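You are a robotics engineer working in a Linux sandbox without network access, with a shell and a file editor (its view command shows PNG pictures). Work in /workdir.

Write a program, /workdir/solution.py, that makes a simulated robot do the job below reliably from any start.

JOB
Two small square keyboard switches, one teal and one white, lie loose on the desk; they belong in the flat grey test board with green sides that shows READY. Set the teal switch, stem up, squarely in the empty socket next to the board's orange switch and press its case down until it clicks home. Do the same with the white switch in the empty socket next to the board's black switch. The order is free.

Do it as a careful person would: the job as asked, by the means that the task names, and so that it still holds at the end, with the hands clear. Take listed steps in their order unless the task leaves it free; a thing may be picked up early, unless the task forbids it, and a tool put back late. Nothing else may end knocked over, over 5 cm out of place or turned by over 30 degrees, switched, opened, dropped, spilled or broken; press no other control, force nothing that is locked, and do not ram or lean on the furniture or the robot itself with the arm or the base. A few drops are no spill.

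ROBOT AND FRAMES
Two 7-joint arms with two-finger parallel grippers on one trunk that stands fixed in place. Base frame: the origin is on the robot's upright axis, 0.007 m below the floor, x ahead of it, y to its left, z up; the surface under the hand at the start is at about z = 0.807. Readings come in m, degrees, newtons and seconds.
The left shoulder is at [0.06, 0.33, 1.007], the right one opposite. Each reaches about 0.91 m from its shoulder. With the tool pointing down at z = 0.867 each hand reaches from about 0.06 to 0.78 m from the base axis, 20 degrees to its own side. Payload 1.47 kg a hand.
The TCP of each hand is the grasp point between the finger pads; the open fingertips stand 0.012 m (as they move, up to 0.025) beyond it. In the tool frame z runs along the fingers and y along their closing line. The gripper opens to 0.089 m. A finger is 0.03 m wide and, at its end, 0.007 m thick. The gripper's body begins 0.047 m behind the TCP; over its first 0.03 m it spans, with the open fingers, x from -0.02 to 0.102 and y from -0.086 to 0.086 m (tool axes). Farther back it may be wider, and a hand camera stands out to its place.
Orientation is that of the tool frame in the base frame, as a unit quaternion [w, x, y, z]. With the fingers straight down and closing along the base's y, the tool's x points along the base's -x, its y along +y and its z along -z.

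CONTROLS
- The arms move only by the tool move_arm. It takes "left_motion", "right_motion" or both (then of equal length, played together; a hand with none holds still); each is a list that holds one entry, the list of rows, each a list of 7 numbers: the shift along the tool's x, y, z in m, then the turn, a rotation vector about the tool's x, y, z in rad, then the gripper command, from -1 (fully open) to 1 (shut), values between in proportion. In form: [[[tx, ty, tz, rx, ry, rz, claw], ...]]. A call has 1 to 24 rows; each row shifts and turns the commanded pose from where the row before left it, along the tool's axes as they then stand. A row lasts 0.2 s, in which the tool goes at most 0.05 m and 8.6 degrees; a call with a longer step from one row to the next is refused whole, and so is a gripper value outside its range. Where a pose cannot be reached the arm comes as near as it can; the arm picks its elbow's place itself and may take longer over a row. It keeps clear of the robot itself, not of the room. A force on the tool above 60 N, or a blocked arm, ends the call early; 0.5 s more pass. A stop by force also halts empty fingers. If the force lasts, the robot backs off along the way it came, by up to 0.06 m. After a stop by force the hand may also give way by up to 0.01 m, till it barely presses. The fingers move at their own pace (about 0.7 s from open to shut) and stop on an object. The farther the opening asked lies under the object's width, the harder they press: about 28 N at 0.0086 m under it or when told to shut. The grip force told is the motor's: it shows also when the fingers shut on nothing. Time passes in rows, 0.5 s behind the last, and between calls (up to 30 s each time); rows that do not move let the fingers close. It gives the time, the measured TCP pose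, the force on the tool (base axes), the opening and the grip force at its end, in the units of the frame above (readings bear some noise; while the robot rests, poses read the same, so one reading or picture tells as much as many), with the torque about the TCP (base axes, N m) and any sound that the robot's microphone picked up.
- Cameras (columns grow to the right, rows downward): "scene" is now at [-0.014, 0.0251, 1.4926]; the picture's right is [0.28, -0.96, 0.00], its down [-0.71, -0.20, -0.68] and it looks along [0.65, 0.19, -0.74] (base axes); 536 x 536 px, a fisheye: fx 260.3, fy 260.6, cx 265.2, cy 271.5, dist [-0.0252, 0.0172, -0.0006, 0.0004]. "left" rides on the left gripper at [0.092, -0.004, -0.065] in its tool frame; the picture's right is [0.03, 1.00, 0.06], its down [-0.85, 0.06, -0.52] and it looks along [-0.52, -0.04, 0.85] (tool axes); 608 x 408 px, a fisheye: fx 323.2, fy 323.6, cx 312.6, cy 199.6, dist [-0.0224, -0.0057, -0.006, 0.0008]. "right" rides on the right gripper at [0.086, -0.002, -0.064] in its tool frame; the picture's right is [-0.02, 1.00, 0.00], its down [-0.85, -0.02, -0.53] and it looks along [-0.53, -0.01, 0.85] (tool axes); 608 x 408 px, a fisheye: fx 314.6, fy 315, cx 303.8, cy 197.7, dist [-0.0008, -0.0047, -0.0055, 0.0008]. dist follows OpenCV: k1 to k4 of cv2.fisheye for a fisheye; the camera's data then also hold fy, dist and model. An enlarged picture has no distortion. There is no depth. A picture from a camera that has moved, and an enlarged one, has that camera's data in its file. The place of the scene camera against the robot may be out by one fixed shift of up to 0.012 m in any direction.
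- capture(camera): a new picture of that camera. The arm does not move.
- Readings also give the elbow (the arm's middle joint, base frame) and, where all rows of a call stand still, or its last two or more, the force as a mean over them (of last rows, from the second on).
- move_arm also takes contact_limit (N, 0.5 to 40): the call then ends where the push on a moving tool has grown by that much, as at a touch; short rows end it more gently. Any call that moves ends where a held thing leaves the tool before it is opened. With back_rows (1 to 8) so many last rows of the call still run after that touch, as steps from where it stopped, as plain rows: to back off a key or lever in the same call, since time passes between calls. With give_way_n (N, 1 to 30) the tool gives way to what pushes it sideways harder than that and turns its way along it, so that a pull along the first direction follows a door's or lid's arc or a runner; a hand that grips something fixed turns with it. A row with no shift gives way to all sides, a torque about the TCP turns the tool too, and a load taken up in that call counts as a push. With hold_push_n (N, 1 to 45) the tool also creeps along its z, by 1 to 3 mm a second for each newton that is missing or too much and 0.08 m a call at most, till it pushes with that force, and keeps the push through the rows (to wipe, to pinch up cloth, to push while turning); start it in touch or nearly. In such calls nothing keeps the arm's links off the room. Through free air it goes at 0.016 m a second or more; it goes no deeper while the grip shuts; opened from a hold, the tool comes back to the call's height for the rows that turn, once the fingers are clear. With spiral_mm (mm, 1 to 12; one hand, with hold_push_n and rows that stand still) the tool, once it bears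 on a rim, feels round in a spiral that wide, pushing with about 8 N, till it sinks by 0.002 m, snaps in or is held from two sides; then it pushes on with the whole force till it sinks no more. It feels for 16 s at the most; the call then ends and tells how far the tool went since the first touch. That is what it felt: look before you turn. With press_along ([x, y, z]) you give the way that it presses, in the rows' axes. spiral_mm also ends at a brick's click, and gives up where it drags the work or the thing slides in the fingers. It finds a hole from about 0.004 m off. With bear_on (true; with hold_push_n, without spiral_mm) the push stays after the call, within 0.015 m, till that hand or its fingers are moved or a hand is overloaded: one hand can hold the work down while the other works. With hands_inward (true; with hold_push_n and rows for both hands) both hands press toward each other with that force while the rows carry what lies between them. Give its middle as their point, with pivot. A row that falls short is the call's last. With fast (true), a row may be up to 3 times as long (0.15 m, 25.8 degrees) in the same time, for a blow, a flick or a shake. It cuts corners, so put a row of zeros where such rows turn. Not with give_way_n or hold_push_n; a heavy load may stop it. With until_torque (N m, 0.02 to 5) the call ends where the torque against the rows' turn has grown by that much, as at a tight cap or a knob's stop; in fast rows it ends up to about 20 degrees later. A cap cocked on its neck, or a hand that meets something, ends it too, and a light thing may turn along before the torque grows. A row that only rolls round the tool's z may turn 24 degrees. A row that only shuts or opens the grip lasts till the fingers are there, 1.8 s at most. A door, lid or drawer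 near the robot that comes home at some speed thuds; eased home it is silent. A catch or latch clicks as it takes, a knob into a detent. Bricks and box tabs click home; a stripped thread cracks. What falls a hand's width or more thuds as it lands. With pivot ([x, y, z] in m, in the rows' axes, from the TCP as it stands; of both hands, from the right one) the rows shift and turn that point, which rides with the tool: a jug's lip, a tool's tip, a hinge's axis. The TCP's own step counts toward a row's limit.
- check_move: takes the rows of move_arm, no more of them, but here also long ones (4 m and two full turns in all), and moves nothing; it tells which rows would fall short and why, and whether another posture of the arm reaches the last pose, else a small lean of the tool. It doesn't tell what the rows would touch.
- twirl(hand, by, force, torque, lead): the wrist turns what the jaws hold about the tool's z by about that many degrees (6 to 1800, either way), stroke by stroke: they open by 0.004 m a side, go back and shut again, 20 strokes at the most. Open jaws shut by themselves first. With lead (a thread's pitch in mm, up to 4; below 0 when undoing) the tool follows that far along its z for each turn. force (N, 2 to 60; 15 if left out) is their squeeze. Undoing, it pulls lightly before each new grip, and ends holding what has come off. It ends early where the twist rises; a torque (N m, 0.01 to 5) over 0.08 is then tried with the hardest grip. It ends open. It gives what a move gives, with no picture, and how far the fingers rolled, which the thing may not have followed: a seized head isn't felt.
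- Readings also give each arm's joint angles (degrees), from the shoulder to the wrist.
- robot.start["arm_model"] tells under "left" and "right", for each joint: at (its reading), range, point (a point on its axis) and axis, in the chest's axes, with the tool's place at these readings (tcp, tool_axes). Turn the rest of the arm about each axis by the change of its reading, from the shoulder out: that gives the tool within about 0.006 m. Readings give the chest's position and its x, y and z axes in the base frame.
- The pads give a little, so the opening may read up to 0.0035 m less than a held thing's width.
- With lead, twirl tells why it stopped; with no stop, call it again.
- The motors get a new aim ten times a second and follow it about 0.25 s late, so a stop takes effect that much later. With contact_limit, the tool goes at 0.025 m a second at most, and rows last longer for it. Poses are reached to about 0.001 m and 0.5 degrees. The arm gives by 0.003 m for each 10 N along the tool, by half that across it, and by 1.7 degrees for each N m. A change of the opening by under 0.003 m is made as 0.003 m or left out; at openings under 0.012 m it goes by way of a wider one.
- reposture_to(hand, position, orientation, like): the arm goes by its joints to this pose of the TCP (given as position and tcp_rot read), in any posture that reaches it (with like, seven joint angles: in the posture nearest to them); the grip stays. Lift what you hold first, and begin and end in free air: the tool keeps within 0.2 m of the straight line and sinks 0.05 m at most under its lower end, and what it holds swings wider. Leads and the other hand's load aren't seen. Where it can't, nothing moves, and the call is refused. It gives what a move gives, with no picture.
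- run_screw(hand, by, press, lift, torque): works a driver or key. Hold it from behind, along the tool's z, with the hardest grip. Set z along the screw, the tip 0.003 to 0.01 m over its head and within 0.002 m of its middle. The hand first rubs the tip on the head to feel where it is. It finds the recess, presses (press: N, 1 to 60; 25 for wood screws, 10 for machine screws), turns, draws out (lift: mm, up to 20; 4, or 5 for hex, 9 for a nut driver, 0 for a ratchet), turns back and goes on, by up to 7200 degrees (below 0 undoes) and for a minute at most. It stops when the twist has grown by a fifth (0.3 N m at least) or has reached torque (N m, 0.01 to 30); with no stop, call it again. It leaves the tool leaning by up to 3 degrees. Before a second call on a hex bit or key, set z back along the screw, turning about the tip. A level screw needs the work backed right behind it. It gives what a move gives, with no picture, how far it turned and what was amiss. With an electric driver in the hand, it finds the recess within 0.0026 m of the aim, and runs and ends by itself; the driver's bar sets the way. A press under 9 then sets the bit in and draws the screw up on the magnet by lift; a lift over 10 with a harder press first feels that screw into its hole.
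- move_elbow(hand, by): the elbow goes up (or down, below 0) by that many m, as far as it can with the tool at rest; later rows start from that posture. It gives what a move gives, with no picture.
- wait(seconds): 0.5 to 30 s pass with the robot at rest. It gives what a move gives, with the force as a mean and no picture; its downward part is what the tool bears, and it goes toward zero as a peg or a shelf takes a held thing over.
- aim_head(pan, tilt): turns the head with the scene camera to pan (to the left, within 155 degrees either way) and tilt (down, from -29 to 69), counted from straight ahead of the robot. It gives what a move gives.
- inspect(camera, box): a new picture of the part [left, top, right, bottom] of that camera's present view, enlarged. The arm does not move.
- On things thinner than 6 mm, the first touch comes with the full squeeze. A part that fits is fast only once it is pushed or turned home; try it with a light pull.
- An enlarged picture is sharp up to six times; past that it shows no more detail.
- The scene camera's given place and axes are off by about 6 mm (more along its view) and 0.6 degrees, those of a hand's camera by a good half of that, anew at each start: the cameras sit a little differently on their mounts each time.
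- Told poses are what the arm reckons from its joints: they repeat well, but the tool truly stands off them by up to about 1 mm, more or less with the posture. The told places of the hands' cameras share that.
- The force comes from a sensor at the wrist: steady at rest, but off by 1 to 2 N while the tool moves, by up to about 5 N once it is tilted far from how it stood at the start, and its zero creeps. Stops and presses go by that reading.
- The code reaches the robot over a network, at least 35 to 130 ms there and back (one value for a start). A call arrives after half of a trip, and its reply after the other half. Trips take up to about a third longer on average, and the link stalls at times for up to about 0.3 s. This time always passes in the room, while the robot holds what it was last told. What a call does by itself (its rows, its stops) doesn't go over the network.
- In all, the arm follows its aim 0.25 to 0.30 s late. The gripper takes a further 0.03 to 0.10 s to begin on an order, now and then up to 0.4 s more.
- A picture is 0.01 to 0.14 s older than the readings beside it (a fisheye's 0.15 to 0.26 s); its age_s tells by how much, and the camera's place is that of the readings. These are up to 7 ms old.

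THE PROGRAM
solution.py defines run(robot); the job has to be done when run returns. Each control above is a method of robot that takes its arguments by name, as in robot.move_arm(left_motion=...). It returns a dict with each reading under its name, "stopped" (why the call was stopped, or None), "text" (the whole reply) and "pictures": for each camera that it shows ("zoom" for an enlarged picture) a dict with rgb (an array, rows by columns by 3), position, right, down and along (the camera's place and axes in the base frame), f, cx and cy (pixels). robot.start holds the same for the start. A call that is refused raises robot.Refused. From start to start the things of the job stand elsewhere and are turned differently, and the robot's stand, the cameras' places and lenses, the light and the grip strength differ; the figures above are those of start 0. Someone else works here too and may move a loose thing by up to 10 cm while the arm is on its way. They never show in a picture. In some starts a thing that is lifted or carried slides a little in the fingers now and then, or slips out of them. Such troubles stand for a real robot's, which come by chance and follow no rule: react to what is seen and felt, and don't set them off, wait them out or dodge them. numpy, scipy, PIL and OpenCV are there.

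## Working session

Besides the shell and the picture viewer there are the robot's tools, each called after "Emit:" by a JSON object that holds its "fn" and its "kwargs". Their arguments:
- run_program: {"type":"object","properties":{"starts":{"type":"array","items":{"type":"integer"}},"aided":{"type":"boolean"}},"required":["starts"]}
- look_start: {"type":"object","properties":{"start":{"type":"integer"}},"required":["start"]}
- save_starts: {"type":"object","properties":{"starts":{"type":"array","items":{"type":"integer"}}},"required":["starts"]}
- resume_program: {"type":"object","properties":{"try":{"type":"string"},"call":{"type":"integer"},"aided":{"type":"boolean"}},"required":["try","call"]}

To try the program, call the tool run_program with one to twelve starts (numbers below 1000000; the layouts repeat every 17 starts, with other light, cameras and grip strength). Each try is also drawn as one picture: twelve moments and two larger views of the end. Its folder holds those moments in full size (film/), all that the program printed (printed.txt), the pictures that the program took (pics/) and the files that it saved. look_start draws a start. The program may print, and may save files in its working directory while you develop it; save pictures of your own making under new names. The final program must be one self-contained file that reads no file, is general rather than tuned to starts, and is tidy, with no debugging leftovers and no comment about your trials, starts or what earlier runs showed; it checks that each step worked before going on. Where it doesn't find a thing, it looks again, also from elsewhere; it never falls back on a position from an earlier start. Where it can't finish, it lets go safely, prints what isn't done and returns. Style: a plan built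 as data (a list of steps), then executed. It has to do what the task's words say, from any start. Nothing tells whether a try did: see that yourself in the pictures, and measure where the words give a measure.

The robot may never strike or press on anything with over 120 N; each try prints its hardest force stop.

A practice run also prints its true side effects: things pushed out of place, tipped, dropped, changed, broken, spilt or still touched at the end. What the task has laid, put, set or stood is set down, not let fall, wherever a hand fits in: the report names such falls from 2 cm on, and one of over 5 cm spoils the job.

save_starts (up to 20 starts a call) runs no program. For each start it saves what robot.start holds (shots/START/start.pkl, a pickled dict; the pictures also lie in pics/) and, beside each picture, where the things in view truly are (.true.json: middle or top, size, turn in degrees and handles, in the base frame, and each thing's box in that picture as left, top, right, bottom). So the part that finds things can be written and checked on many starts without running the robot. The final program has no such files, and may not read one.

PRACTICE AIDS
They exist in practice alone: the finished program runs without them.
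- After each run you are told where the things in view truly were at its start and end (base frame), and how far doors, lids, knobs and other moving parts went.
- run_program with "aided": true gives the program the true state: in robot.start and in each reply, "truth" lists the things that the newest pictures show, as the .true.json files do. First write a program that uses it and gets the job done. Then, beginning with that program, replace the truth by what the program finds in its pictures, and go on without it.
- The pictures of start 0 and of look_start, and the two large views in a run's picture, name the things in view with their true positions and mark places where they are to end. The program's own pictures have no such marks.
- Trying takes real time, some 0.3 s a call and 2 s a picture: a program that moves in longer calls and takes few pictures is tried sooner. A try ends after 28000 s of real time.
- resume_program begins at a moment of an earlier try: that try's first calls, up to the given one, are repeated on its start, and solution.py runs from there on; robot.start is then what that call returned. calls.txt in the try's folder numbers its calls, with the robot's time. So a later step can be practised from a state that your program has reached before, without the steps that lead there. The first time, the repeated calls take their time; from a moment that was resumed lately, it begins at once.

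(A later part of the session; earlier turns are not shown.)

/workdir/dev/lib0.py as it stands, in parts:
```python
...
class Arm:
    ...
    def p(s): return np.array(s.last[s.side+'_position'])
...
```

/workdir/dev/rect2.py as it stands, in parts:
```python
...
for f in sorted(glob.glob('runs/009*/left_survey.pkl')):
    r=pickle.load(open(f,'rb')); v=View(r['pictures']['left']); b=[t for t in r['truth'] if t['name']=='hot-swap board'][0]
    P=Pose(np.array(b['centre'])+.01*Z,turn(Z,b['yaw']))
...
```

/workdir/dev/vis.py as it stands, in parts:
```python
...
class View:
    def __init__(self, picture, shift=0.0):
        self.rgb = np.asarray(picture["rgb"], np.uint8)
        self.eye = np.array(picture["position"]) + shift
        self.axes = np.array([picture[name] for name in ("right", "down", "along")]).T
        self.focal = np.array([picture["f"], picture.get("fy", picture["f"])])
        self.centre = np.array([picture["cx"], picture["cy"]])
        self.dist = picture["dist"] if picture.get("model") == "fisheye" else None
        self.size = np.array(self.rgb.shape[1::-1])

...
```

View /workdir/dev/a.png

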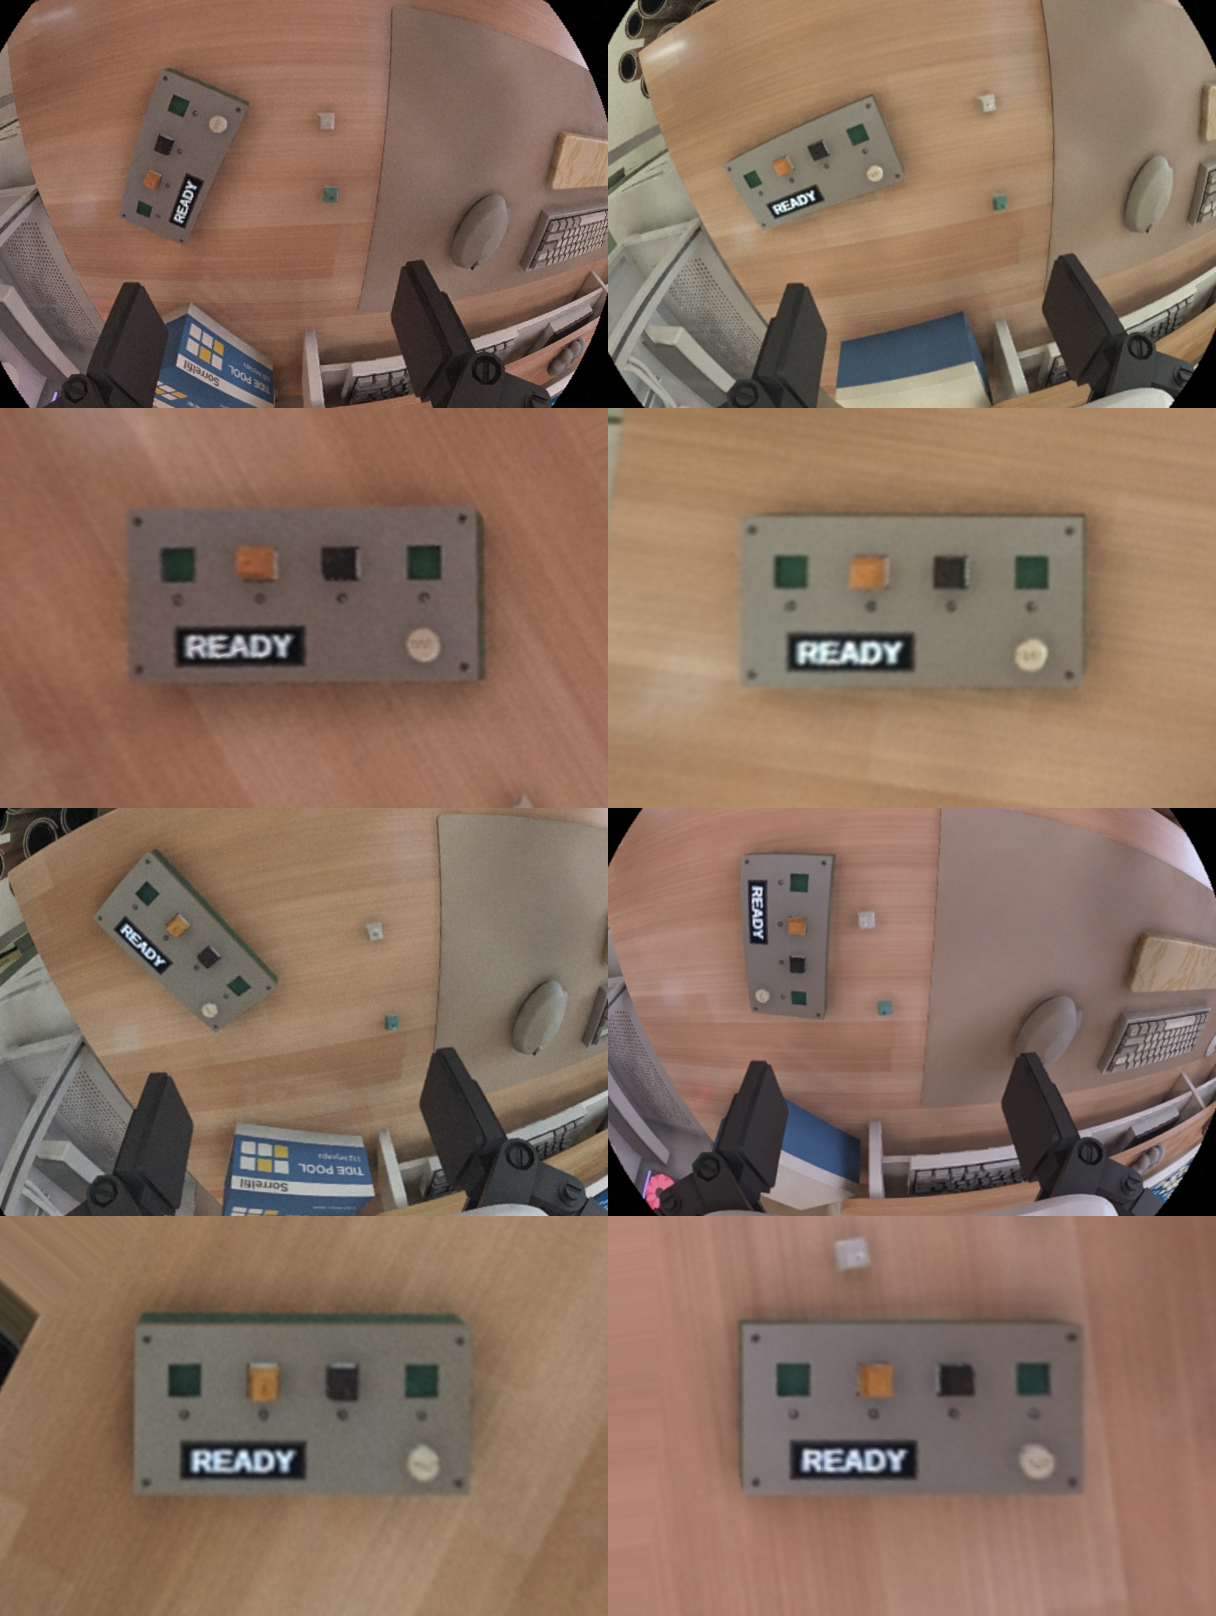

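```bash
cd /workdir && cat > dev/core.py <<'E'
"""Seats the teal and the white keyboard switch in the test board.

Things are spotted by colour in top views of the desk, then measured by fitting their
edges in enlarged pictures from the hand's camera. Lengths are in metres and angles in
degrees; only the shapes are drawn in millimetres.
"""
from collections import namedtuple
from functools import cached_property
from itertools import product

import cv2
import numpy as np
from scipy.spatial import ConvexHull
from scipy.spatial.transform import Rotation

MM = 0.001
X, Y, Z = np.eye(3)

NEIGHBOURS = {"teal": "orange", "white": "black"}
TRIES = 6

DESK_HEIGHT = 0.8
BOARD_HEIGHT = 20 * MM
SEAT_DEPTH = 3.5 * MM
CARRY_HEIGHT = 19 * MM
HOVER_HEIGHT = 40 * MM
SURVEY_HEIGHT = 0.22

FULL_OPENING = 88.7 * MM
LOOK_OPENING = 34 * MM
PICK_OPENING = 24 * MM
PRESS_OPENING = 7 * MM
TCP_TO_TIPS = 24.7 * MM
TCP_TO_WRIST = 0.247
WRIST_REACH = 0.7

TOUCH_FORCE = 3
PRESS_FORCE = 48


class Setback(Exception):
    """A step did not work."""


# ---------------------------------------------------------------- geometry

def turn(axis, degrees=1.0):
    return Rotation.from_rotvec(degrees * axis, degrees=True).as_matrix()


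def twist(axes):
    return Rotation.from_matrix(axes).as_rotvec(degrees=True)


def unit(vector):
    return vector / (np.linalg.norm(vector) + 1e-12)


def grid(half_x, half_y, step):
    x, y = np.meshgrid(*(step * np.arange(-round(half / step), round(half / step) + 1) for half in (half_x, half_y)))
    return np.dstack([x, y, 0 * x])


class Pose(namedtuple("Pose", "at axes")):
    """A frame; a @ b is the frame that lies at b within a."""

    def __matmul__(self, other):
        return Pose(self.outer(other.at), self.axes @ other.axes)

    def outer(self, points):
        return self.at + np.asarray(points) @ self.axes.T

    def inner(self, points):
        return (np.asarray(points) - self.at) @ self.axes

    def shifted(self, by):
        return Pose(self.at + by, self.axes)

    def quarter_turns(self):
        return [Pose(self.at, self.axes @ turn(Z, angle)) for angle in (0, 90, 180, 270)]

    @property
    def inverse(self):
        return Pose(-self.at @ self.axes, self.axes.T)

    @property
    def yaw(self):
        return np.degrees(np.arctan2(-self.axes[0, 1], self.axes[1, 1]))

    @property
    def tilt(self):
        return np.degrees(np.arccos(np.clip(self.axes[2, 2], -1, 1)))

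    @property
    def level(self):
        return Pose(self.at, turn(Z, self.yaw))


# ---------------------------------------------------------------- shapes

def ring(half_x, half_y, z, x=0.0, y=0.0):
    return MM * np.array([[x + i * half_x, y + j * half_y, z] for i, j in ((-1, -1), (1, -1), (1, 1), (-1, 1))])


def block(half_x, half_y, low, high, x=0.0, y=0.0):
    return np.array([ring(half_x, half_y, z, x, y) for z in (low, high)])


def loop(corners):
    return list(zip(corners, np.roll(corners, -1, axis=0)))


class Shape:
    """The edges of convex solids and some loose lines, cut in pieces; screens only hide edges."""

    def __init__(self, solids=(), lines=(), screens=(), piece=1.2 * MM):
        lines = list(lines)
        for rings in solids:
            lines += [line for corners in rings for line in loop(corners)]
            lines += [line for low, high in zip(rings, rings[1:]) for line in zip(low, high)]
        pieces = []
        for start, end in lines:
            cuts = np.linspace(start, end, 1 + max(1, round(np.linalg.norm(end - start) / piece)))
            pieces += zip(cuts, cuts[1:])
        self.pieces = np.array(pieces)
        self.points = self.pieces.mean(axis=1)
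        self.hulls = [ConvexHull(np.vstack(rings)).equations for rings in (*solids, *screens)]

    def seen_from(self, eye):
        seen = np.ones(len(self.points), bool)
        for planes in self.hulls:
            outside = self.points @ planes[:, :3].T + planes[:, 3] + 0.02 * MM
            rate = (eye - self.points) @ planes[:, :3].T + 1e-12
            enter = np.where(rate < 0, -outside / rate, 0).max(axis=1)
            leave = np.where(rate > 0, -outside / rate, 1).min(axis=1)
            seen &= enter >= leave
        return self.pieces[seen]


# A switch's origin is under its foot; a socket's and the board's lie in the board's top.
SWITCH_PARTS = [block(7, 7, 0, 4.95),
                np.array([*block(7.8, 7.8, 4.95, 5.95), ring(5.5, 5.5, 12.45)]),
                block(2.15, 0.7, 12.45, 16.45),
                block(0.7, 2.15, 12.45, 16.45)]
SWITCH_MIDDLE = 8 * MM * Z
SOCKET_PLACES = [MM * np.array([x, 15, 0]) for x in (-60, -20, 20, 60)]
SOCKET_RIM = ring(8.4, 8.4, 0)
SOCKET_WALLS = [wall for side in (-12.4, 12.4) for wall in (block(4, 20, -5, 0, x=side), block(20, 4, -5, 0, y=side))]

SWITCH = Shape(SWITCH_PARTS)
HELD_SWITCH = Shape(SWITCH_PARTS, screens=[block(15, 4, 5, 40, y=side) for side in (-11.2, 11.2)])
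SOCKET = Shape(lines=loop(SOCKET_RIM) + loop(SOCKET_RIM - 3.95 * MM * Z), screens=SOCKET_WALLS)
BOARD = Shape([part + place - SEAT_DEPTH * Z for place in SOCKET_PLACES[1:3] for part in SWITCH_PARTS[1:2]],
              [line for corners in (ring(85, 42.5, 0), ring(31.8, 9.8, 0.5, -30, -26),
                                    *(SOCKET_RIM + place for place in SOCKET_PLACES)) for line in loop(corners)],
              piece=4 * MM)


def finger_outline(opening):
    """The fingers' outline as their camera sees it, in the tool's frame."""
    one = MM * np.array([[(17.8, 3, 19.85), (17.8, 5.8, 19.85)], [(17.9, 6.15, 19), (17.9, 6.2, 11)],
                         [(-10, -0.5, 20.85), (11, -0.5, 20.95)], [(-11.6, -0.5, 19), (-11.7, -0.5, 0)],
                         [(10, 9, 11.25), (10, 11.5, 11.25)]]) + opening / 2 * Y
    return Shape(lines=[*one, *one * [1, -1, 1]])


# ---------------------------------------------------------------- pictures

def sample(image, pixels):
    return cv2.remap(image, np.float32(pixels), None, cv2.INTER_LINEAR, borderMode=cv2.BORDER_REPLICATE)


def camera_of(picture):
    axes = np.array([picture[name] for name in ("right", "down", "along")]).T
    return Pose(np.array(picture["position"]), turn(twist(axes)))


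class View:
    """A picture with its lens and the camera's pose."""

    def __init__(self, picture, camera=None):
        self.rgb = np.float32(picture["rgb"])
        self.camera = camera or camera_of(picture)
        self.focal = np.array([picture["f"], picture.get("fy", picture["f"])])
        self.centre = np.array([picture["cx"], picture["cy"]])
        self.dist = picture["dist"] if picture.get("model") == "fisheye" else None
        self.size = np.array(self.rgb.shape[1::-1])

    def project(self, points):
        local = self.camera.inner(points)
        flat, depth = local[..., :2], local[..., 2:]
        if self.dist is None:
            return self.centre + self.focal * flat / np.maximum(depth, 1e-6)
        radius = np.linalg.norm(flat, axis=-1, keepdims=True) + 1e-12
        angle = np.arctan2(radius, depth)
        bent = angle * np.polyval([*self.dist[::-1], 1], angle ** 2)
        return self.centre + self.focal * flat / radius * bent

    def colours(self, points):
        return sample(self.rgb, self.project(points))

    def trace(self, shape, pose):
        """The pieces in sight: their middles on the shape, and their ends, normals and lengths in the picture."""
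        pieces = shape.seen_from(pose.inner(self.camera.at))
        ends = self.project(pose.outer(pieces))
        along = ends[:, 1] - ends[:, 0]
        lengths = np.linalg.norm(along, axis=1)
        keep = ((ends > 4) & (ends < self.size - 5)).all(axis=(1, 2)) & (lengths > 1.5)
        return pieces[keep].mean(axis=1), ends[keep], along[keep, ::-1] * [1, -1] / lengths[keep, None], lengths[keep]

    @cached_property
    def tones(self):
        """Brightness and two colour differences, each in units of its grain."""
        tones = cv2.GaussianBlur(self.rgb @ np.float32([[1, 1, 1], [1, -1, 0], [1, 1, -2]]).T, (0, 0), 0.8)
        grain = np.median(np.abs(np.diff(tones, axis=1)), axis=(0, 1))
        return np.float32(tones / np.maximum(1.5 * grain, [1.0, 0.4, 0.7]))

    @cached_property
    def edge_ways(self):
        """The edges' directions at half size, as doubled angles so that their sign drops out."""
        down, right = np.gradient(cv2.pyrDown(self.tones), axis=(0, 1))
        xx, yy, xy = (right ** 2).sum(axis=2), (down ** 2).sum(axis=2), (right * down).sum(axis=2)
        ways = np.dstack([xx - yy, 2 * xy]) / (xx + yy + 16)[..., None]
        return cv2.GaussianBlur(ways, (0, 0), 1) - cv2.GaussianBlur(ways, (0, 0), 5)


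# ---------------------------------------------------------------- spotting by colour

def spot_board(view):
    """The rough pose at which the desk looks most like the board."""
    def tones(rgb):
        return np.float32(np.log(rgb + 20) @ [[0.3, 2], [0.4, -1], [0.3, -1]])

    step = 3 * MM
    places = grid(0.096, 0.054, step) / MM
    drawing = np.full(places.shape, [160.0, 120, 90])
    for x, y, half_x, half_y, rgb in [(0, 0, 85, 42.5, (115, 110, 105)), (60, -26, 8, 8, (170, 160, 140)),
                                      (-30, -26, 32, 10, (35, 35, 40)), (-30, -26, 26, 5, (160, 165, 175)),
                                      (-60, 15, 8.4, 8.4, (45, 60, 50)), (60, 15, 8.4, 8.4, (45, 60, 50)),
                                      (-20, 15, 8, 8, (160, 105, 60)), (20, 15, 8, 8, (42, 40, 38))]:
        drawing[(np.abs(places - [x, y, 0]) <= [half_x, half_y, 0]).all(axis=2)] = rgb
    pattern = tones(cv2.GaussianBlur(drawing, (0, 0), 0.8))
    desk = grid(0.4, 0.4, step)
    found = []
    for yaw in range(0, 360, 6):
        frame = Pose(np.array([0.5, 0, DESK_HEIGHT + BOARD_HEIGHT]), turn(Z, yaw))
        scores = cv2.matchTemplate(tones(view.colours(frame.outer(desk))), pattern, cv2.TM_CCOEFF_NORMED)
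        _, score, _, (column, row) = cv2.minMaxLoc(scores)
        found.append((score, Pose(frame.outer(desk[row, column] - MM * places[0, 0]), frame.axes)))
    return ranked(found)[0]


def spot_switches(view, colour, height):
    """The places where a patch of a switch's size and colour stands out most from its surroundings."""
    places = grid(0.36, 0.46, 2 * MM) + [0.52, 0.06, height]
    weights = {"teal": (-1, 0.6, 0.4), "white": (0, 0, 1)}[colour]
    tone = cv2.blur(np.log(view.colours(places) + 20) @ np.float32(weights), (5, 5))
    around = [np.roll(tone, np.rint(11 * turn(Z, angle)[0, :2]).astype(int), (0, 1)) for angle in range(0, 360, 30)]
    standing = tone - np.sort(around, axis=0)[-2]
    peaks = (standing == cv2.dilate(standing, np.ones((15, 15)))) & (standing > 0.06)
    return places[peaks][np.argsort(-standing[peaks])[:4]]


def colour_of(view, switch):
    red, green, blue = np.median(view.colours(switch.outer(grid(4 * MM, 4 * MM, MM) + 11 * MM * Z)), axis=(0, 1))
    if red < 0.42 * (green + blue):
        return "teal"
    if red > 1.75 * blue:
        return "orange"
    return "white" if green > 0.65 * np.median(view.rgb[..., 1]) else "black"


# ---------------------------------------------------------------- measuring by edges

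def ranked(scored):
    return sorted(scored, key=lambda entry: -entry[0])


def slide(view, shape, pose, reach):
    """Shifts the pose across the view to where the shape's edges match best; gives a score too."""
    middles, ends, normals, lengths = view.trace(shape, pose)
    if len(middles) < 8:
        return 0.0, pose
    cell = 2 * view.camera.inner(pose.outer(middles.mean(axis=0)))[2] / view.focal[0]
    span = int(reach / cell) + 1
    spots = np.rint(np.linspace(ends[:, 0], ends[:, 1], 9)[1::2] / 2).astype(int)
    low, high = spots.min(axis=(0, 1)), spots.max(axis=(0, 1)) + 1
    ways = np.stack([normals[:, 0] ** 2 - normals[:, 1] ** 2, 2 * normals.prod(axis=1)], axis=1)
    stencil = np.zeros((*(high - low)[::-1], 2), np.float32)
    np.add.at(stencil, (spots[..., 1] - low[1], spots[..., 0] - low[0]), ways * lengths[:, None] / lengths.sum())
    field = np.pad(view.edge_ways, ((span, span), (span, span), (0, 0)))
    field = field[low[1]:high[1] + 2 * span, low[0]:high[0] + 2 * span]
    _, score, _, best = cv2.minMaxLoc(cv2.matchTemplate(field, stencil, cv2.TM_CCORR))
    return score, pose.shifted(view.camera.axes[:, :2] @ (np.array(best) - span) * cell)


def nearest_edges(view, ends, normals, reach):
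    """For each piece, how many pixels along its normal an edge lies, and how clear that is (0 to 1)."""
    steps = np.arange(-reach - 2.0, reach + 2.1, 0.5)
    spots = np.linspace(ends[:, 0], ends[:, 1], 11)[1::2, :, None] + steps[:, None] * normals[:, None]
    profile = np.mean([sample(view.tones, row) for row in spots], axis=0)
    slope = np.linalg.norm(profile[:, 4:] - profile[:, :-4], axis=2) / 2
    before, here, after, steps = slope[:, :-4], slope[:, 2:-2], slope[:, 4:], steps[4:-4]
    peaks = (here >= slope[:, 1:-3]) & (here >= slope[:, 3:-1]) & (2 * here > 1.04 * (before + after))
    clarity = peaks * here ** 2 / (here ** 2 + 9)
    best = (np.arange(len(ends)), (clarity * np.exp(-(steps / reach) ** 2)).argmax(axis=1))
    fraction = (after - before)[best] / np.maximum(2 * (2 * here - before - after)[best], 1e-6)
    return steps[best[1]] + np.clip(fraction, -0.5, 0.5), clarity[best]


def settle(view, shape, guess, tilt):
    """Draws a near pose onto the edges; gives the share of the outline that then lies on an edge too."""
    def posed(change):
        return Pose(guess.at + MM * change[:3], turn(change[3:]) @ guess.axes)

    stiffness = np.array([10.0, 10, 10, tilt, tilt, 10]) ** -2
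    change = np.zeros(6)
    for reach in (8, 6, 4, 3, 2, 2):
        middles, ends, normals, lengths = view.trace(shape, posed(change))
        if len(middles) < 8:
            return 0.0, guess
        offsets, clarity = nearest_edges(view, ends, normals, reach)
        nudged = np.array([view.project(posed(change + nudge).outer(middles)) for nudge in 0.01 * np.eye(6)])
        rates = ((nudged - view.project(posed(change).outer(middles))) * normals).sum(axis=2) / 0.01
        misses = offsets
        for _ in range(5):
            weighted = rates * clarity * lengths / 8 / (misses ** 2 + (reach / 4) ** 2)
            step = np.linalg.solve(weighted @ rates.T + np.diag(stiffness), weighted @ offsets - stiffness * change)
            misses = offsets - step @ rates
        change = change + step
    return np.average((clarity > 0.25) & (np.abs(misses) < 0.8), weights=lengths), posed(change)


def fit(view, shape, guesses, reach, tilt=0.5):
    """The shape's best pose within reach of the guesses, whose tilt may be that far off; with its share of edges."""
    slid = ranked(slide(view, shape, guess.shifted(depth * unit(guess.at - view.camera.at)), reach)
                  for guess in guesses for depth in np.linspace(-reach, reach, 5))
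    return ranked(settle(view, shape, pose, tilt) for _, pose in slid[:5])[0]


def turned(pose, axis, angles):
    return [Pose(pose.at, pose.axes @ turn(axis, angle)) for angle in angles]


# ---------------------------------------------------------------- the hands

class Hand:
    """One arm with its gripper and camera."""

    def __init__(self, robot, side):
        self.robot, self.side = robot, side
        self.outward = 1 if side == "left" else -1
        self.shoulder = np.array([0.06, 0.33 * self.outward, 1.007])
        self.read(robot.start)
        self.aim = self.pose
        self.opening = FULL_OPENING
        self.clicked = False
        self.wide = View(robot.start["pictures"][side])
        self.mount = self.told_mount = self.pose.inverse @ self.wide.camera

    def read(self, reply):
        w, x, y, z = reply[f"{self.side}_tcp_rot"]
        self.pose = Pose(np.array(reply[f"{self.side}_position"]), Rotation.from_quat([x, y, z, w]).as_matrix())
        self.push = reply[f"{self.side}_ft_force"][2]
        self.width = reply[f"{self.side}_grip_width"]

    @property
    def holding(self):
        return self.opening == 0 and self.width > 2.5 * MM

    def reaches(self, tool):
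        stretch = np.linalg.norm(tool.outer(-TCP_TO_WRIST * Z) - self.shoulder)
        return stretch < WRIST_REACH and -55 < self.outward * tool.yaw < 110

    def move(self, goal, opening=None, pace=0.04, **options):
        """Goes straight to the goal by rows of that pace; gives the reason if it was stopped."""
        if opening is not None:
            self.opening = opening
        start = self.aim
        shift, spin = goal.at - start.at, twist(start.axes.T @ goal.axes)
        count = int(max(np.linalg.norm(shift) / pace, np.linalg.norm(spin) / 7)) + 1
        rows = [np.r_[shift @ start.axes @ turn(spin, row / count) / count, np.radians(spin) / count,
                      1 - 2 * self.opening / FULL_OPENING].tolist() for row in range(count)]
        self.aim = goal
        for first in range(0, count, 24):
            reply = self.robot.move_arm(**{f"{self.side}_motion": [rows[first:first + 24]]}, **options)
            self.read(reply)
            self.clicked |= any(sound in str(reply.get("heard")) for sound in ("snap", "click"))
            if reply["stopped"]:
                part = np.clip((self.pose.at - start.at) @ shift / (shift @ shift + 1e-12), 0, 1)
                self.aim = Pose(start.at + part * shift, start.axes @ turn(spin, part))
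                return reply["stopped"]
        return None

    def go(self, goal, opening=None, pace=0.04):
        """A move through free air. Rows start from the arm's aim, so its reckoning is drawn toward the readings."""
        for _ in range(3):
            stopped = self.move(goal, opening, pace)
            miss = self.aim.inverse @ self.pose
            if not stopped and np.linalg.norm(miss.at) < 2 * MM and np.linalg.norm(twist(miss.axes)) < 1.5:
                self.aim = self.aim @ Pose(miss.at / 4, turn(twist(miss.axes) / 4))
                return
            self.aim = self.pose
            if stopped:
                raise Setback(f"the arm stopped: {stopped}")
        raise Setback("the arm does not reach")

    def touch(self, goal):
        """Feels its way toward the goal; tells whether it met something."""
        return bool(self.move(goal, pace=2 * MM, contact_limit=TOUCH_FORCE))

    def rise(self, height):
        if self.aim.at[2] < height - MM:
            self.go(self.aim.shifted((height - self.aim.at[2]) * Z))

    def travel(self, goal, opening):
        """Takes the empty hand to the goal, above everything that lies on the desk."""
        self.rise(DESK_HEIGHT + 0.11)
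        self.go(goal.shifted(max(0, DESK_HEIGHT + 0.11 - goal.at[2]) * Z), opening)
        self.go(goal)

    def park(self):
        self.travel(Pose(self.shoulder + [0.22, 0, 0.07], turn(Y, 180)), self.opening)

    def view(self, picture):
        return View(picture, camera_of(picture) @ self.told_mount.inverse @ self.mount)

    def look(self):
        return self.view(self.robot.capture(camera=self.side)["pictures"][self.side])

    def zoom(self, point, radius):
        """An enlarged picture of what lies within that radius of the point."""
        local = (self.pose @ self.mount).inner(point)
        half = int(np.clip(self.wide.focal[0] * radius / np.linalg.norm(local), 45, 200))
        middle = np.clip(self.wide.project(self.wide.camera.outer(local)), half, self.wide.size - half).astype(int)
        box = np.r_[middle - half, middle + half].tolist()
        return self.view(self.robot.inspect(camera=self.side, box=box)["pictures"]["zoom"])

    def calibrate(self):
        """Finds how the camera truly sits, from where it sees the fingers; tells whether that is known."""
        view = self.zoom(self.pose.outer([0.005, 0, 0.018]), 0.035)
        share, tool = fit(view, finger_outline(self.width), [self.pose], 12 * MM, tilt=0.3)
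        if share > 0.8:
            self.mount = tool.inverse @ view.camera
        return self.mount is not self.told_mount


# ---------------------------------------------------------------- the steps

class Switch:
    """What is known of one loose switch."""

    def __init__(self, colour, neighbour):
        self.colour, self.neighbour = colour, neighbour
        self.pose = None
        self.inserted = self.clicked = self.done = False
        self.tries = TRIES


def grip_with(lean):
    """A switch's pose in the tool's frame, held by its case with its foot standing out below the fingers."""
    tips = MM * (5 * Z + np.sin(np.radians(lean)) * np.array([20, 0, 10]))
    return (Pose(tips, turn(Y, 180 - lean)) @ Pose(-TCP_TO_TIPS * Z, np.eye(3))).inverse


class Job:
    """The steps of the job, and what they have found out so far."""

    def __init__(self, robot):
        self.robot = robot
        self.hands = [Hand(robot, "left"), Hand(robot, "right")]
        self.hand = self.hands[0]
        self.board = spot_board(View(robot.start["pictures"]["scene"]))[1]
        self.sockets = {}
        self.grip = self.seat = None

    def look_round(self, near):
        """Wide views of the desk: first of the given place, then from elsewhere."""
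        others = [np.array([x, y, near[2]]) for x, y in product((0.38, 0.58), (-0.1, 0.08, 0.26))]
        for place in [near, *sorted(others, key=lambda other: np.linalg.norm(other - near))]:
            x, y = np.clip(place[:2] - [0.03, 0], [0.3, -0.1], [0.58, 0.3])
            tool = Pose(np.array([x, y, DESK_HEIGHT + SURVEY_HEIGHT]), turn(Y, 180))
            while not self.hand.reaches(tool):
                tool = tool.shifted(0.02 * unit(self.hand.shoulder - tool.at))
            self.hand.travel(tool, LOOK_OPENING)
            if self.hand.mount is self.hand.told_mount:
                self.hand.calibrate()
            yield self.hand.look()

    def make_room(self, _):
        self.hands[1].park()

    def find_board(self, _):
        for wide in self.look_round(self.board.at):
            score, rough = spot_board(wide)
            view = self.hand.zoom(rough.at, 0.11)
            share, board = fit(view, BOARD, turned(rough, Z, (-4, -2, 0, 2, 4)), 15 * MM)
            if share < 0.5:
                continue
            places = [Pose(board.outer(place), board.level.axes) for place in SOCKET_PLACES]
            sockets = {colour_of(view, places[fitted].shifted(-SEAT_DEPTH * Z)): places[empty]
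                       for fitted, empty in ((1, 0), (2, 3))}
            if set(sockets) == set(NEIGHBOURS.values()):
                self.board, self.sockets = board, sockets
                return
        raise Setback("the board is not to be seen")

    def measure_switch(self, switch, guesses, reach, tilt=1.0):
        """Takes the switch's pose from an enlarged picture; tells whether it is there."""
        view = self.hand.zoom(guesses[0].outer(SWITCH_MIDDLE), 14 * MM + reach)
        share, pose = fit(view, SWITCH, guesses, reach, tilt)
        if share < 0.55 or colour_of(view, pose) != switch.colour:
            return False
        switch.pose = pose
        return True

    def find_switch(self, switch):
        near = switch.pose or self.board
        for wide in self.look_round(near.at):
            for place in spot_switches(wide, switch.colour, self.board.at[2] - 5 * MM):
                guesses = turned(Pose(place - SWITCH_MIDDLE, np.eye(3)), Z, range(0, 90, 9))
                if self.measure_switch(switch, guesses, 14 * MM):
                    return
        raise Setback("it is not to be seen")

    def crowding(self, tool):
        """How much of the board lies where the open fingers would be."""
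        x, y, z = tool.inner(self.board.outer(BOARD.points)).T
        return np.sum((np.abs(x) < 18 * MM) & (np.abs(y) < PICK_OPENING / 2 + 16 * MM) & (z < TCP_TO_TIPS - 2 * MM))

    def choose_grip(self, switch):
        """Picks the hand, lean and turns that leave the fingers room and reach both switch and socket."""
        ways = []
        for hand, lean, pose, seat in product(self.hands, (0, 8, 15), switch.pose.quarter_turns(),
                                              self.sockets[switch.neighbour].quarter_turns()):
            grip = grip_with(lean)
            if hand.reaches(pose @ grip.inverse) and hand.reaches(seat @ grip.inverse):
                cost = (100 * self.crowding(pose @ grip.inverse) + 15 * lean + 60 * (hand is not self.hand)
                        + abs(pose.yaw) + abs(seat.yaw))
                ways.append((-cost, hand, grip, pose, seat))
        if not ways:
            raise Setback("no hand reaches both it and its socket")
        _, hand, self.grip, switch.pose, self.seat = ranked(ways)[0]
        if hand is not self.hand:
            self.hand.park()
            self.hand = hand

    def approach(self, switch):
        self.hand.travel((switch.pose @ self.grip.inverse).shifted(HOVER_HEIGHT * Z), LOOK_OPENING)
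        if not self.hand.calibrate():
            raise Setback("the camera does not make out the fingers")
        if not self.measure_switch(switch, turned(switch.pose, Z, (-8, 0, 8)), 12 * MM):
            raise Setback("it is no longer where it was")
        offset = self.seat.inner(switch.pose.at)
        switch.inserted = np.linalg.norm(offset[:2]) < 4 * MM and offset[2] < -1.2 * MM

    def pick_up(self, switch):
        if switch.inserted:
            return
        hand = self.hand
        hand.go((switch.pose @ self.grip.inverse).shifted(20 * MM * Z), PICK_OPENING)
        if hand.touch(switch.pose @ self.grip.inverse):
            raise Setback("the fingers met something on the way down")
        if not self.measure_switch(switch, [switch.pose], 2 * MM):
            raise Setback("it is not between the fingers")
        hand.move(hand.aim, opening=0)
        if not 13 * MM < hand.width < 17 * MM:
            raise Setback("the fingers did not shut on its case")
        self.grip = hand.pose.inverse @ switch.pose
        hand.clicked = False

    def carry(self, switch, to):
        """Moves the held switch to a pose, and makes sure that it came along."""
        try:
            self.hand.go(to @ self.grip.inverse, pace=0.02)
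        finally:
            if not self.hand.holding:
                switch.pose = self.hand.pose @ self.grip
        if not self.hand.holding:
            raise Setback("it slipped out of the fingers")

    def line_up(self, switch):
        """Holds the switch above its socket and measures both in one picture."""
        self.carry(switch, self.seat.shifted(CARRY_HEIGHT * Z))
        view = self.hand.zoom(self.seat.at + 15 * MM * Z, 26 * MM)
        share, seat = fit(view, SOCKET, [self.seat], 8 * MM)
        if share < 0.65:
            raise Setback("the empty socket is no longer where it was")
        share, held = fit(view, HELD_SWITCH, turned(self.hand.pose @ self.grip, Y, (-10, 0, 10)), 6 * MM, tilt=3)
        if share < 0.5:
            raise Setback("it does not sit squarely in the fingers")
        self.seat, self.grip = seat.level, self.hand.pose.inverse @ held

    def set_in(self, switch):
        if switch.inserted:
            return
        self.carry(switch, switch.pose.shifted((self.seat.at[2] + CARRY_HEIGHT - switch.pose.at[2]) * Z))
        for _ in range(TRIES):
            self.line_up(switch)
            self.carry(switch, self.seat.shifted(3 * MM * Z))
            self.hand.touch(self.seat.shifted(-6 * MM * Z) @ self.grip.inverse)
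            if self.hand.holding and self.seat.inner((self.hand.pose @ self.grip).at)[2] < -1.3 * MM:
                switch.inserted = True
                switch.pose = self.hand.pose @ self.grip
                return
        raise Setback("it keeps landing on the socket's rim")

    def press_home(self, switch):
        """Presses the case down: by the grip, or else with the fingertips on either side of the stem."""
        hand = self.hand
        if switch.clicked:
            return
        if not hand.holding:
            hand.clicked = False
            hand.go((switch.pose @ self.grip.inverse).shifted(16 * MM * Z), PRESS_OPENING)
            if not hand.touch((switch.pose @ self.grip.inverse).shifted(3 * MM * Z)):
                raise Setback("the fingertips did not meet its case")
        most = hand.push + PRESS_FORCE - TOUCH_FORCE
        for _ in range(14):
            if hand.clicked or hand.push > most or hand.move(hand.aim.shifted(-1.8 * MM * Z)):
                break
        switch.clicked = hand.clicked
        hand.move(hand.aim.shifted((hand.pose.at[2] - hand.aim.at[2]) * Z), pace=4 * MM)
        if not switch.clicked:
            raise Setback("it did not click")

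    def check(self, switch):
        self.let_go(switch)
        self.hand.go(self.hand.aim, LOOK_OPENING)
        switch.done = self.measure_switch(switch, [self.seat.shifted(-SEAT_DEPTH * Z)], 6 * MM)
        if not switch.done:
            raise Setback("it is not to be seen in its socket")

    def let_go(self, switch):
        """Frees the hand. A switch that is not in its socket is first set down where it was taken."""
        hand = self.hand
        if hand.holding and not switch.inserted:
            height = (hand.pose @ self.grip).at[2] - switch.pose.at[2]
            if np.linalg.norm((hand.pose @ self.grip).at - switch.pose.at) > 5 * MM:
                hand.rise((self.seat.shifted(CARRY_HEIGHT * Z) @ self.grip.inverse).at[2])
                height = (hand.pose @ self.grip).at[2] - switch.pose.at[2]
                self.carry(switch, switch.pose.shifted(height * Z))
                hand.touch(switch.pose.shifted(-3 * MM * Z) @ self.grip.inverse)
        if hand.opening == 0:
            hand.move(hand.aim, PICK_OPENING)
        hand.rise(self.board.at[2] + TCP_TO_TIPS + 30 * MM)

    def withdraw(self, _):
        self.hand.park()


# ---------------------------------------------------------------- the plan

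Step = namedtuple("Step", "title action switch")


def build_plan(switches):
    plan = [Step("make room", Job.make_room, None)]
    for switch in switches:
        name = f"the {switch.colour} switch"
        plan += [Step("find the board", Job.find_board, switch),
                 Step(f"find {name}", Job.find_switch, switch),
                 Step(f"choose a grip on {name}", Job.choose_grip, switch),
                 Step(f"go to {name}", Job.approach, switch),
                 Step(f"pick up {name}", Job.pick_up, switch),
                 Step(f"set {name} in next to the {switch.neighbour} one", Job.set_in, switch),
                 Step(f"press {name} home", Job.press_home, switch),
                 Step(f"check {name}", Job.check, switch)]
    return plan + [Step("take the hand away", Job.withdraw, None)]


def execute(plan, job):
    """Does the steps in turn. After a setback the hand is freed and that switch's steps begin anew."""
    def worked(step):
        try:
            step.action(job, step.switch)
            return True
        except (Setback, job.robot.Refused) as trouble:
            print(f"Could not {step.title}: {trouble}")
            return False

    waiting = list(plan)
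    while waiting:
        step = waiting.pop(0)
        if worked(step) or step.switch is None:
            continue
        switch = step.switch
        any(worked(Step("let go", Job.let_go, switch)) for _ in range(3))
        switch.tries -= 1
        again = [other for other in plan if other.switch is switch and switch.tries > 0]
        waiting = again + [other for other in waiting if other.switch is not switch]


def run(robot):
    switches = [Switch(colour, neighbour) for colour, neighbour in NEIGHBOURS.items()]
    execute(build_plan(switches), Job(robot))
    for switch in switches:
        state = "Done" if switch.done else "NOT done"
        print(f"{state}: seating the {switch.colour} switch next to the {switch.neighbour} one.")
E
cat > dev/t1.py <<'E'
import sys; sys.path.insert(0,'dev')
from core import *
import pickle,glob,json,time
np.set_printoptions(suppress=True,precision=1,linewidth=170)
for s in list(range(34))+[1002,2004,30013]:
    r=pickle.load(open(f'shots/{s}/start.pkl','rb'))
    T=json.load(open(glob.glob(f'shots/{s}/pics/*scene.true.json')[0]))['things']
    b=[t for t in T if t['name']=='hot-swap board'][0]
    print(s,end=' ')
    for c in ['scene','right']:
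        t=time.time(); v=View(r['pictures'][c]); sc,p=spot_board(v)
        print(c,round(sc,2),(p.at-b['centre'])[:2]*1000,round((p.yaw-b['yaw']+180)%360-180),round(time.time()-t,1),end=' | ')
    T=json.load(open(glob.glob(f'shots/{s}/pics/*right.true.json')[0]))['things']
    sw=[np.array(t['centre']) for t in T if t['name']=='hot-swap switch' and t['centre'][2]<b['centre'][2]+.01]
    for col in NEIGHBOURS:
        print(col,[int(min([np.linalg.norm(p-q) for q in sw]+[1])*1000) for p in spot_switches(v,col,b['centre'][2]+.005)],end=' ')
    print(len(sw))
E
python3 dev/t1.py
```

```text
0 scene 0.81 [11.4  4.9] 3 0.6 | right 0.72 [2.4 2. ] -3 0.6 | teal [14, 219, 13, 267] white [453, 419, 317, 628] 2
1 scene 0.67 [-6.3 10.3] -1 0.5 | right 0.8 [-0.7  2.7] -1 0.5 | teal [7, 237, 148, 278] white [431, 421, 453, 296] 2
2 scene 0.78 [  6.5 -13.3] 0 0.5 | right 0.76 [-1.1 -5.5] 0 0.5 | teal [1000, 1000, 1000, 1000] white [1000, 1000, 1000, 1000] 0
3 scene 0.62 [-11.    4.2] -3 0.5 | right 0.72 [-7.1 -1.1] 3 0.5 | teal [12, 242, 120, 12] white [229, 202, 456, 322] 2
4 scene 0.67 [ 1.7 -4.5] 1 0.5 | right 0.85 [ 4.6 -5.4] 1 0.5 | teal [1000, 1000, 1000, 1000] white [1000, 1000, 1000, 1000] 0
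5 scene 0.72 [ 3.9 -6.7] 2 0.5 | right 0.83 [-3.9 -1.2] 2 0.5 | teal [13, 134, 206, 9] white [483, 454, 444, 486] 2
6 scene 0.76 [ 5.6 -0.8] 0 0.5 | right 0.62 [-1.1  0.2] 0 0.5 | teal [12, 243, 330, 10] white [503, 280, 475, 187] 2
7 scene 0.76 [18.7 -1.1] -2 0.5 | right 0.72 [4.8 5.3] -2 0.5 | teal [7, 215, 419, 137] white [245, 467, 404, 232] 2
8 scene 0.7 [-8.1  4.9] -2 0.5 | right 0.78 [-0.5 -0.7] -2 0.5 | teal [13, 279, 349, 248] white [288, 367, 291, 284] 2
9 scene 0.73 [9.6 0.9] 2 0.5 | right 0.75 [-5.   5.5] 2 0.5 | teal [10, 66, 83, 12] white [418, 333, 327, 407] 2
10 scene 0.72 [14.3 -0.5] 1 0.5 | right 0.71 [-3.2 -0.2] 1 0.5 | teal [14, 261, 10, 355] white [569, 493, 577, 457] 2
11 scene 0.82 [-4. 11.] 1 0.5 | right 0.81 [2. 2.] 1 0.5 | teal [7, 222, 238, 8] white [419, 272, 375, 448] 2
12 scene 0.75 [10.3 -9.5] 3 0.5 | right 0.78 [ 4.3 -1.5] -3 0.5 | teal [9, 200, 134, 8] white [532, 560, 158, 569] 2
13 scene 0.67 [ 11.2 -12.5] -1 0.5 | right 0.72 [-2.3  4.7] -1 0.5 | teal [13, 158, 277, 504] white [661, 620, 605, 487] 2
14 scene 0.6 [18.2 -0.9] -2 0.5 | right 0.39 [-80. 344.] -164 0.5 | teal [10, 255, 134, 515] white [239, 220, 603, 613] 2
15 scene 0.65 [-8.6  2.2] 1 0.5 | right 0.8 [-1.4 -3. ] 1 0.5 | teal [11, 435, 121, 227] white [416, 522, 377, 228] 2
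16 scene 0.67 [0.7 3.3] -1 0.5 | right 0.88 [-4.6 -4. ] -1 0.5 | teal [10, 126, 226, 9] white [533, 243, 353, 219] 2
17 scene 0.82 [ 4.8 -1.1] 3 0.5 | right 0.47 [-1.8  2.6] -3 0.5 | teal [1000, 1000, 1000, 1000] white [1000, 1000, 1000, 1000] 0
18 scene 0.63 [12.6 10.1] -1 0.5 | right 0.78 [-3.5  1.7] -1 0.5 | teal [238, 274, 154, 13] white [448, 377, 409, 209] 2
19 scene 0.67 [-3.4 -2. ] 0 0.5 | right 0.74 [ 3.1 -0.3] 0 0.5 | teal [99, 78, 150, 472] white [365, 327, 316, 120] 1
20 scene 0.61 [16.1  6.9] -3 0.5 | right 0.74 [-3.9 -0.4] -3 0.5 | teal [1000, 1000, 1000, 1000] white [1000, 1000, 1000, 1000] 0
21 scene 0.62 [17.8  6.1] 1 0.5 | right 0.8 [0.7 2.2] 1 0.5 | teal [11, 227, 110, 412] white [222, 378, 416, 198] 2
22 scene 0.68 [ 4.7 12.5] 2 0.5 | right 0.84 [-0.8  4.8] 2 0.5 | teal [8, 131, 202, 8] white [406, 220, 456, 294] 2
23 scene 0.75 [4.7 2.1] 0 0.5 | right 0.84 [-1.1  0.2] 0 0.5 | teal [12, 241, 132, 382] white [244, 438, 185, 571] 2
24 scene 0.72 [15. 10.] -2 0.5 | right 0.74 [-2.9  0.8] -2 0.5 | teal [13, 349, 219, 412] white [223, 455, 492, 247] 2
25 scene 0.75 [22.3  1.3] -2 0.5 | right 0.82 [-2.3 -6.4] -2 0.5 | teal [17, 283, 254, 383] white [487, 452, 297, 353] 2
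26 scene 0.78 [17.9 -6. ] 2 0.5 | right 0.75 [-4.8 -2.1] -4 0.5 | teal [7, 89, 71, 8] white [551, 535, 345, 429] 2
27 scene 0.72 [-5.8 -1.7] 1 0.5 | right 0.78 [ 0.9 -1.3] 1 0.5 | teal [10, 263, 8, 338] white [481, 357, 412, 572] 2
28 scene 0.79 [14.  5.] 1 0.5 | right 0.75 [-1.  5.] 1 0.5 | teal [8, 218, 365, 235] white [367, 495, 520, 269] 2
29 scene 0.73 [12.2 -0.2] 3 0.5 | right 0.71 [1.8 5.8] 3 0.5 | teal [8, 194, 8, 129] white [8, 434, 425, 250] 2
30 scene 0.6 [2.2 3.5] 5 0.5 | right 0.75 [ 0.8 -1.3] -1 0.5 | teal [280, 163, 280, 369] white [460, 274, 250, 380] 1
31 scene 0.46 [-62. 371.] -164 0.5 | right 0.45 [21.9  1.1] -2 0.5 | teal [253, 7, 130, 258] white [385, 237, 491, 470] 2
32 scene 0.67 [ 1.3 21. ] 1 0.5 | right 0.86 [-11.1   4. ] 1 0.5 | teal [15, 115, 223, 437] white [227, 332, 205, 414] 2
33 scene 0.7 [-2.4 10.2] -1 0.5 | right 0.81 [-4.6 -3. ] -1 0.5 | teal [16, 130, 225, 362] white [448, 496, 241, 151] 2
1002 scene 0.63 [10.2 11.2] -1 0.5 | right 0.77 [-6.3 -6.4] -1 0.5 | teal [16, 229, 132, 365] white [245, 406, 221, 462] 2
2004 scene 0.65 [18.9  4.5] 1 0.5 | right 0.82 [2.2 1.8] 1 0.5 | teal [7, 115, 224, 440] white [373, 402, 230, 207] 2
30013 scene 0.74 [10.9 -4.4] -2 0.5 | right 0.83 [-0.5 -0.7] -2 0.5 | teal [10, 277, 245, 388] white [427, 286, 289, 608] 2
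```

```bash
cd /workdir && cat > dev/t2.py <<'E'
import sys; sys.path.insert(0,'dev')
from core import *
import pickle,glob,json,time
np.set_printoptions(suppress=True,precision=1,linewidth=170)
def spots(view, weights, height,lo,eps):
    places = grid(0.36, 0.46, 2 * MM) + [0.52, 0.06, height]
    tone = cv2.blur(np.log(view.colours(places) + 20) @ np.float32(weights), (5, 5))
    around = np.sort([np.roll(tone, np.rint(11 * turn(Z, angle)[0, :2]).astype(int), (0, 1)) for angle in range(0, 360, 30)],axis=0)
    standing = (tone - around[-2])/(around[-2]-around[lo]+eps)
    peaks = (standing == cv2.dilate(standing, np.ones((15, 15)))) & (standing > 0.1)
    o=np.argsort(-standing[peaks])[:30]
    return places[peaks][o],standing[peaks][o]
D=[]
for s in list(range(34))+[1002,2004,30013]:
    r=pickle.load(open(f'shots/{s}/start.pkl','rb'))
    D.append((s,r['pictures']['right'],json.load(open(glob.glob(f'shots/{s}/pics/*right.true.json')[0]))['things']))
for f in sorted(glob.glob('runs/009*/*_survey.pkl')):
    r=pickle.load(open(f,'rb')); D.append((f,list(r['pictures'].values())[0],r['truth']))
for k,W in [(1,(-1,.6,.4)),(0,(0,0,1)),(0,(-.4,0,1)),(0,(-.7,0,1))]:
  for lo,eps in [(3,.1),(1,.1),(3,.05)]:
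    out=[];sc=[]
    for s,p,T in D:
        sw=sorted([t['centre'] for t in T if t['name']=='hot-swap switch' and t['foot_top_z'][0]<min([t['centre'][2] for t in T if t['name']=='hot-swap board']+[.809])])
        if len(sw)<2: continue
        v=View(p); P,S=spots(v,W,sw[0][2],lo,eps); d=np.linalg.norm(P-sw[k],axis=1)
        i=int(np.argmin(d)); out.append(i if d[i]<.025 else -1); sc.append(S[i])
    print(W,lo,eps,out,np.percentile(sc,[10,50]))
E
python3 dev/t2.py
```

```text
(-1, 0.6, 0.4) 3 0.1 [0, 0, 0, 0, 0, 0, 0, 0, 0, 0, 0, 0, 0, 0, 0, 19, 0, 0, 0, 0, 0, 0, 0, 0, 1, 1, 0, 0, 0, 0, 0, 0, 0, 0, 0, 0, 0, 0, 0] [2.9 3.5]
(-1, 0.6, 0.4) 1 0.1 [0, 0, 2, 0, 0, 0, 0, 0, 0, 0, 0, 0, 1, 0, 0, 16, 0, 0, 0, 0, 0, 0, 0, 0, 1, 2, 0, 0, 0, 0, 0, 0, 0, 0, 0, 0, 0, 0, 0] [2.6 3.2]
(-1, 0.6, 0.4) 3 0.05 [0, 0, 0, 0, 0, 0, 0, 0, 0, 0, 0, 0, 0, 0, 0, 26, 0, 0, 0, 0, 0, 0, 0, 0, 3, 2, 0, 0, 1, 0, 0, 1, 0, 0, 0, 0, 0, 0, 0] [4.8 5.8]
(0, 0, 1) 3 0.1 [2, 1, 2, 1, 1, 2, 5, -1, 1, 2, 1, 25, -1, 2, 2, 1, 3, 1, 1, 1, 1, 6, 0, 1, 0, 3, 2, 1, 3, 7, 1, 2, 3, 7, 5, 2, 0, 4, 5] [0.9 1.4]
(0, 0, 1) 1 0.1 [2, 1, 2, 1, 5, 4, 3, -1, 1, 4, 2, 22, -1, 2, 4, 1, 2, 1, 1, 2, 4, 7, 0, 2, 0, 7, 4, 2, 8, 9, 2, 1, 3, 5, 3, 2, 0, 4, 4] [0.5 0.9]
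(0, 0, 1) 3 0.05 [1, 0, 2, 1, 1, 2, 2, 27, 1, 1, 1, 23, -1, 0, 1, 0, 2, 0, 1, 1, 1, 7, 0, 1, 0, 3, 2, 0, 3, 3, 1, 2, 2, 7, 6, 0, 0, 4, 5] [1.1 2.3]
(-0.4, 0, 1) 3 0.1 [1, 0, 2, 0, 0, 0, 0, 14, 0, 0, 1, 23, -1, 0, 0, 0, 1, 0, 1, 0, 0, 1, 0, 1, 0, 4, 1, 0, 1, 1, 0, 0, 1, 5, 3, 0, 0, 2, 4] [1.2 1.7]
(-0.4, 0, 1) 1 0.1 [1, 0, 2, 0, 0, 0, 0, 12, 0, 0, 1, 21, -1, 0, 1, 0, 0, 0, 1, 0, 1, 1, 0, 2, 0, 6, 0, 0, 1, 1, 0, 0, 1, 2, 2, 0, 0, 1, 4] [0.8 1.3]
(-0.4, 0, 1) 3 0.05 [0, 0, 2, 0, 0, 1, 0, 12, 0, 0, 1, 24, -1, 0, 0, 0, 0, 0, 1, 0, 0, 1, 0, 0, 0, 1, 0, 0, 0, 1, 0, 0, 1, 6, 4, 0, 0, 2, 4] [1.7 2.9]
(-0.7, 0, 1) 3 0.1 [0, 1, 1, 1, 1, 1, 1, 6, 1, 0, 1, 7, 18, 0, 1, 0, 0, 1, 1, 1, 1, 1, 0, 1, 0, 1, 0, 1, 2, 1, 1, 3, 4, 5, 2, 3, 3, 2, 2] [1.2 2. ]
(-0.7, 0, 1) 1 0.1 [1, 1, 1, 1, 1, 1, 1, 5, 1, 1, 0, 4, 15, 1, 1, 0, 0, 1, 1, 1, 1, 1, 0, 1, 0, 6, 1, 1, 0, 1, 1, 1, 2, 2, 1, 1, 1, 1, 1] [1.  1.6]
(-0.7, 0, 1) 3 0.05 [0, 1, 1, 1, 0, 1, 1, 8, 1, 0, 1, 7, 23, 0, 1, 0, 0, 0, 1, 1, 1, 1, 0, 1, 0, 1, 0, 1, 2, 1, 1, 2, 4, 5, 2, 3, 1, 2, 2] [1.7 3.4]
```

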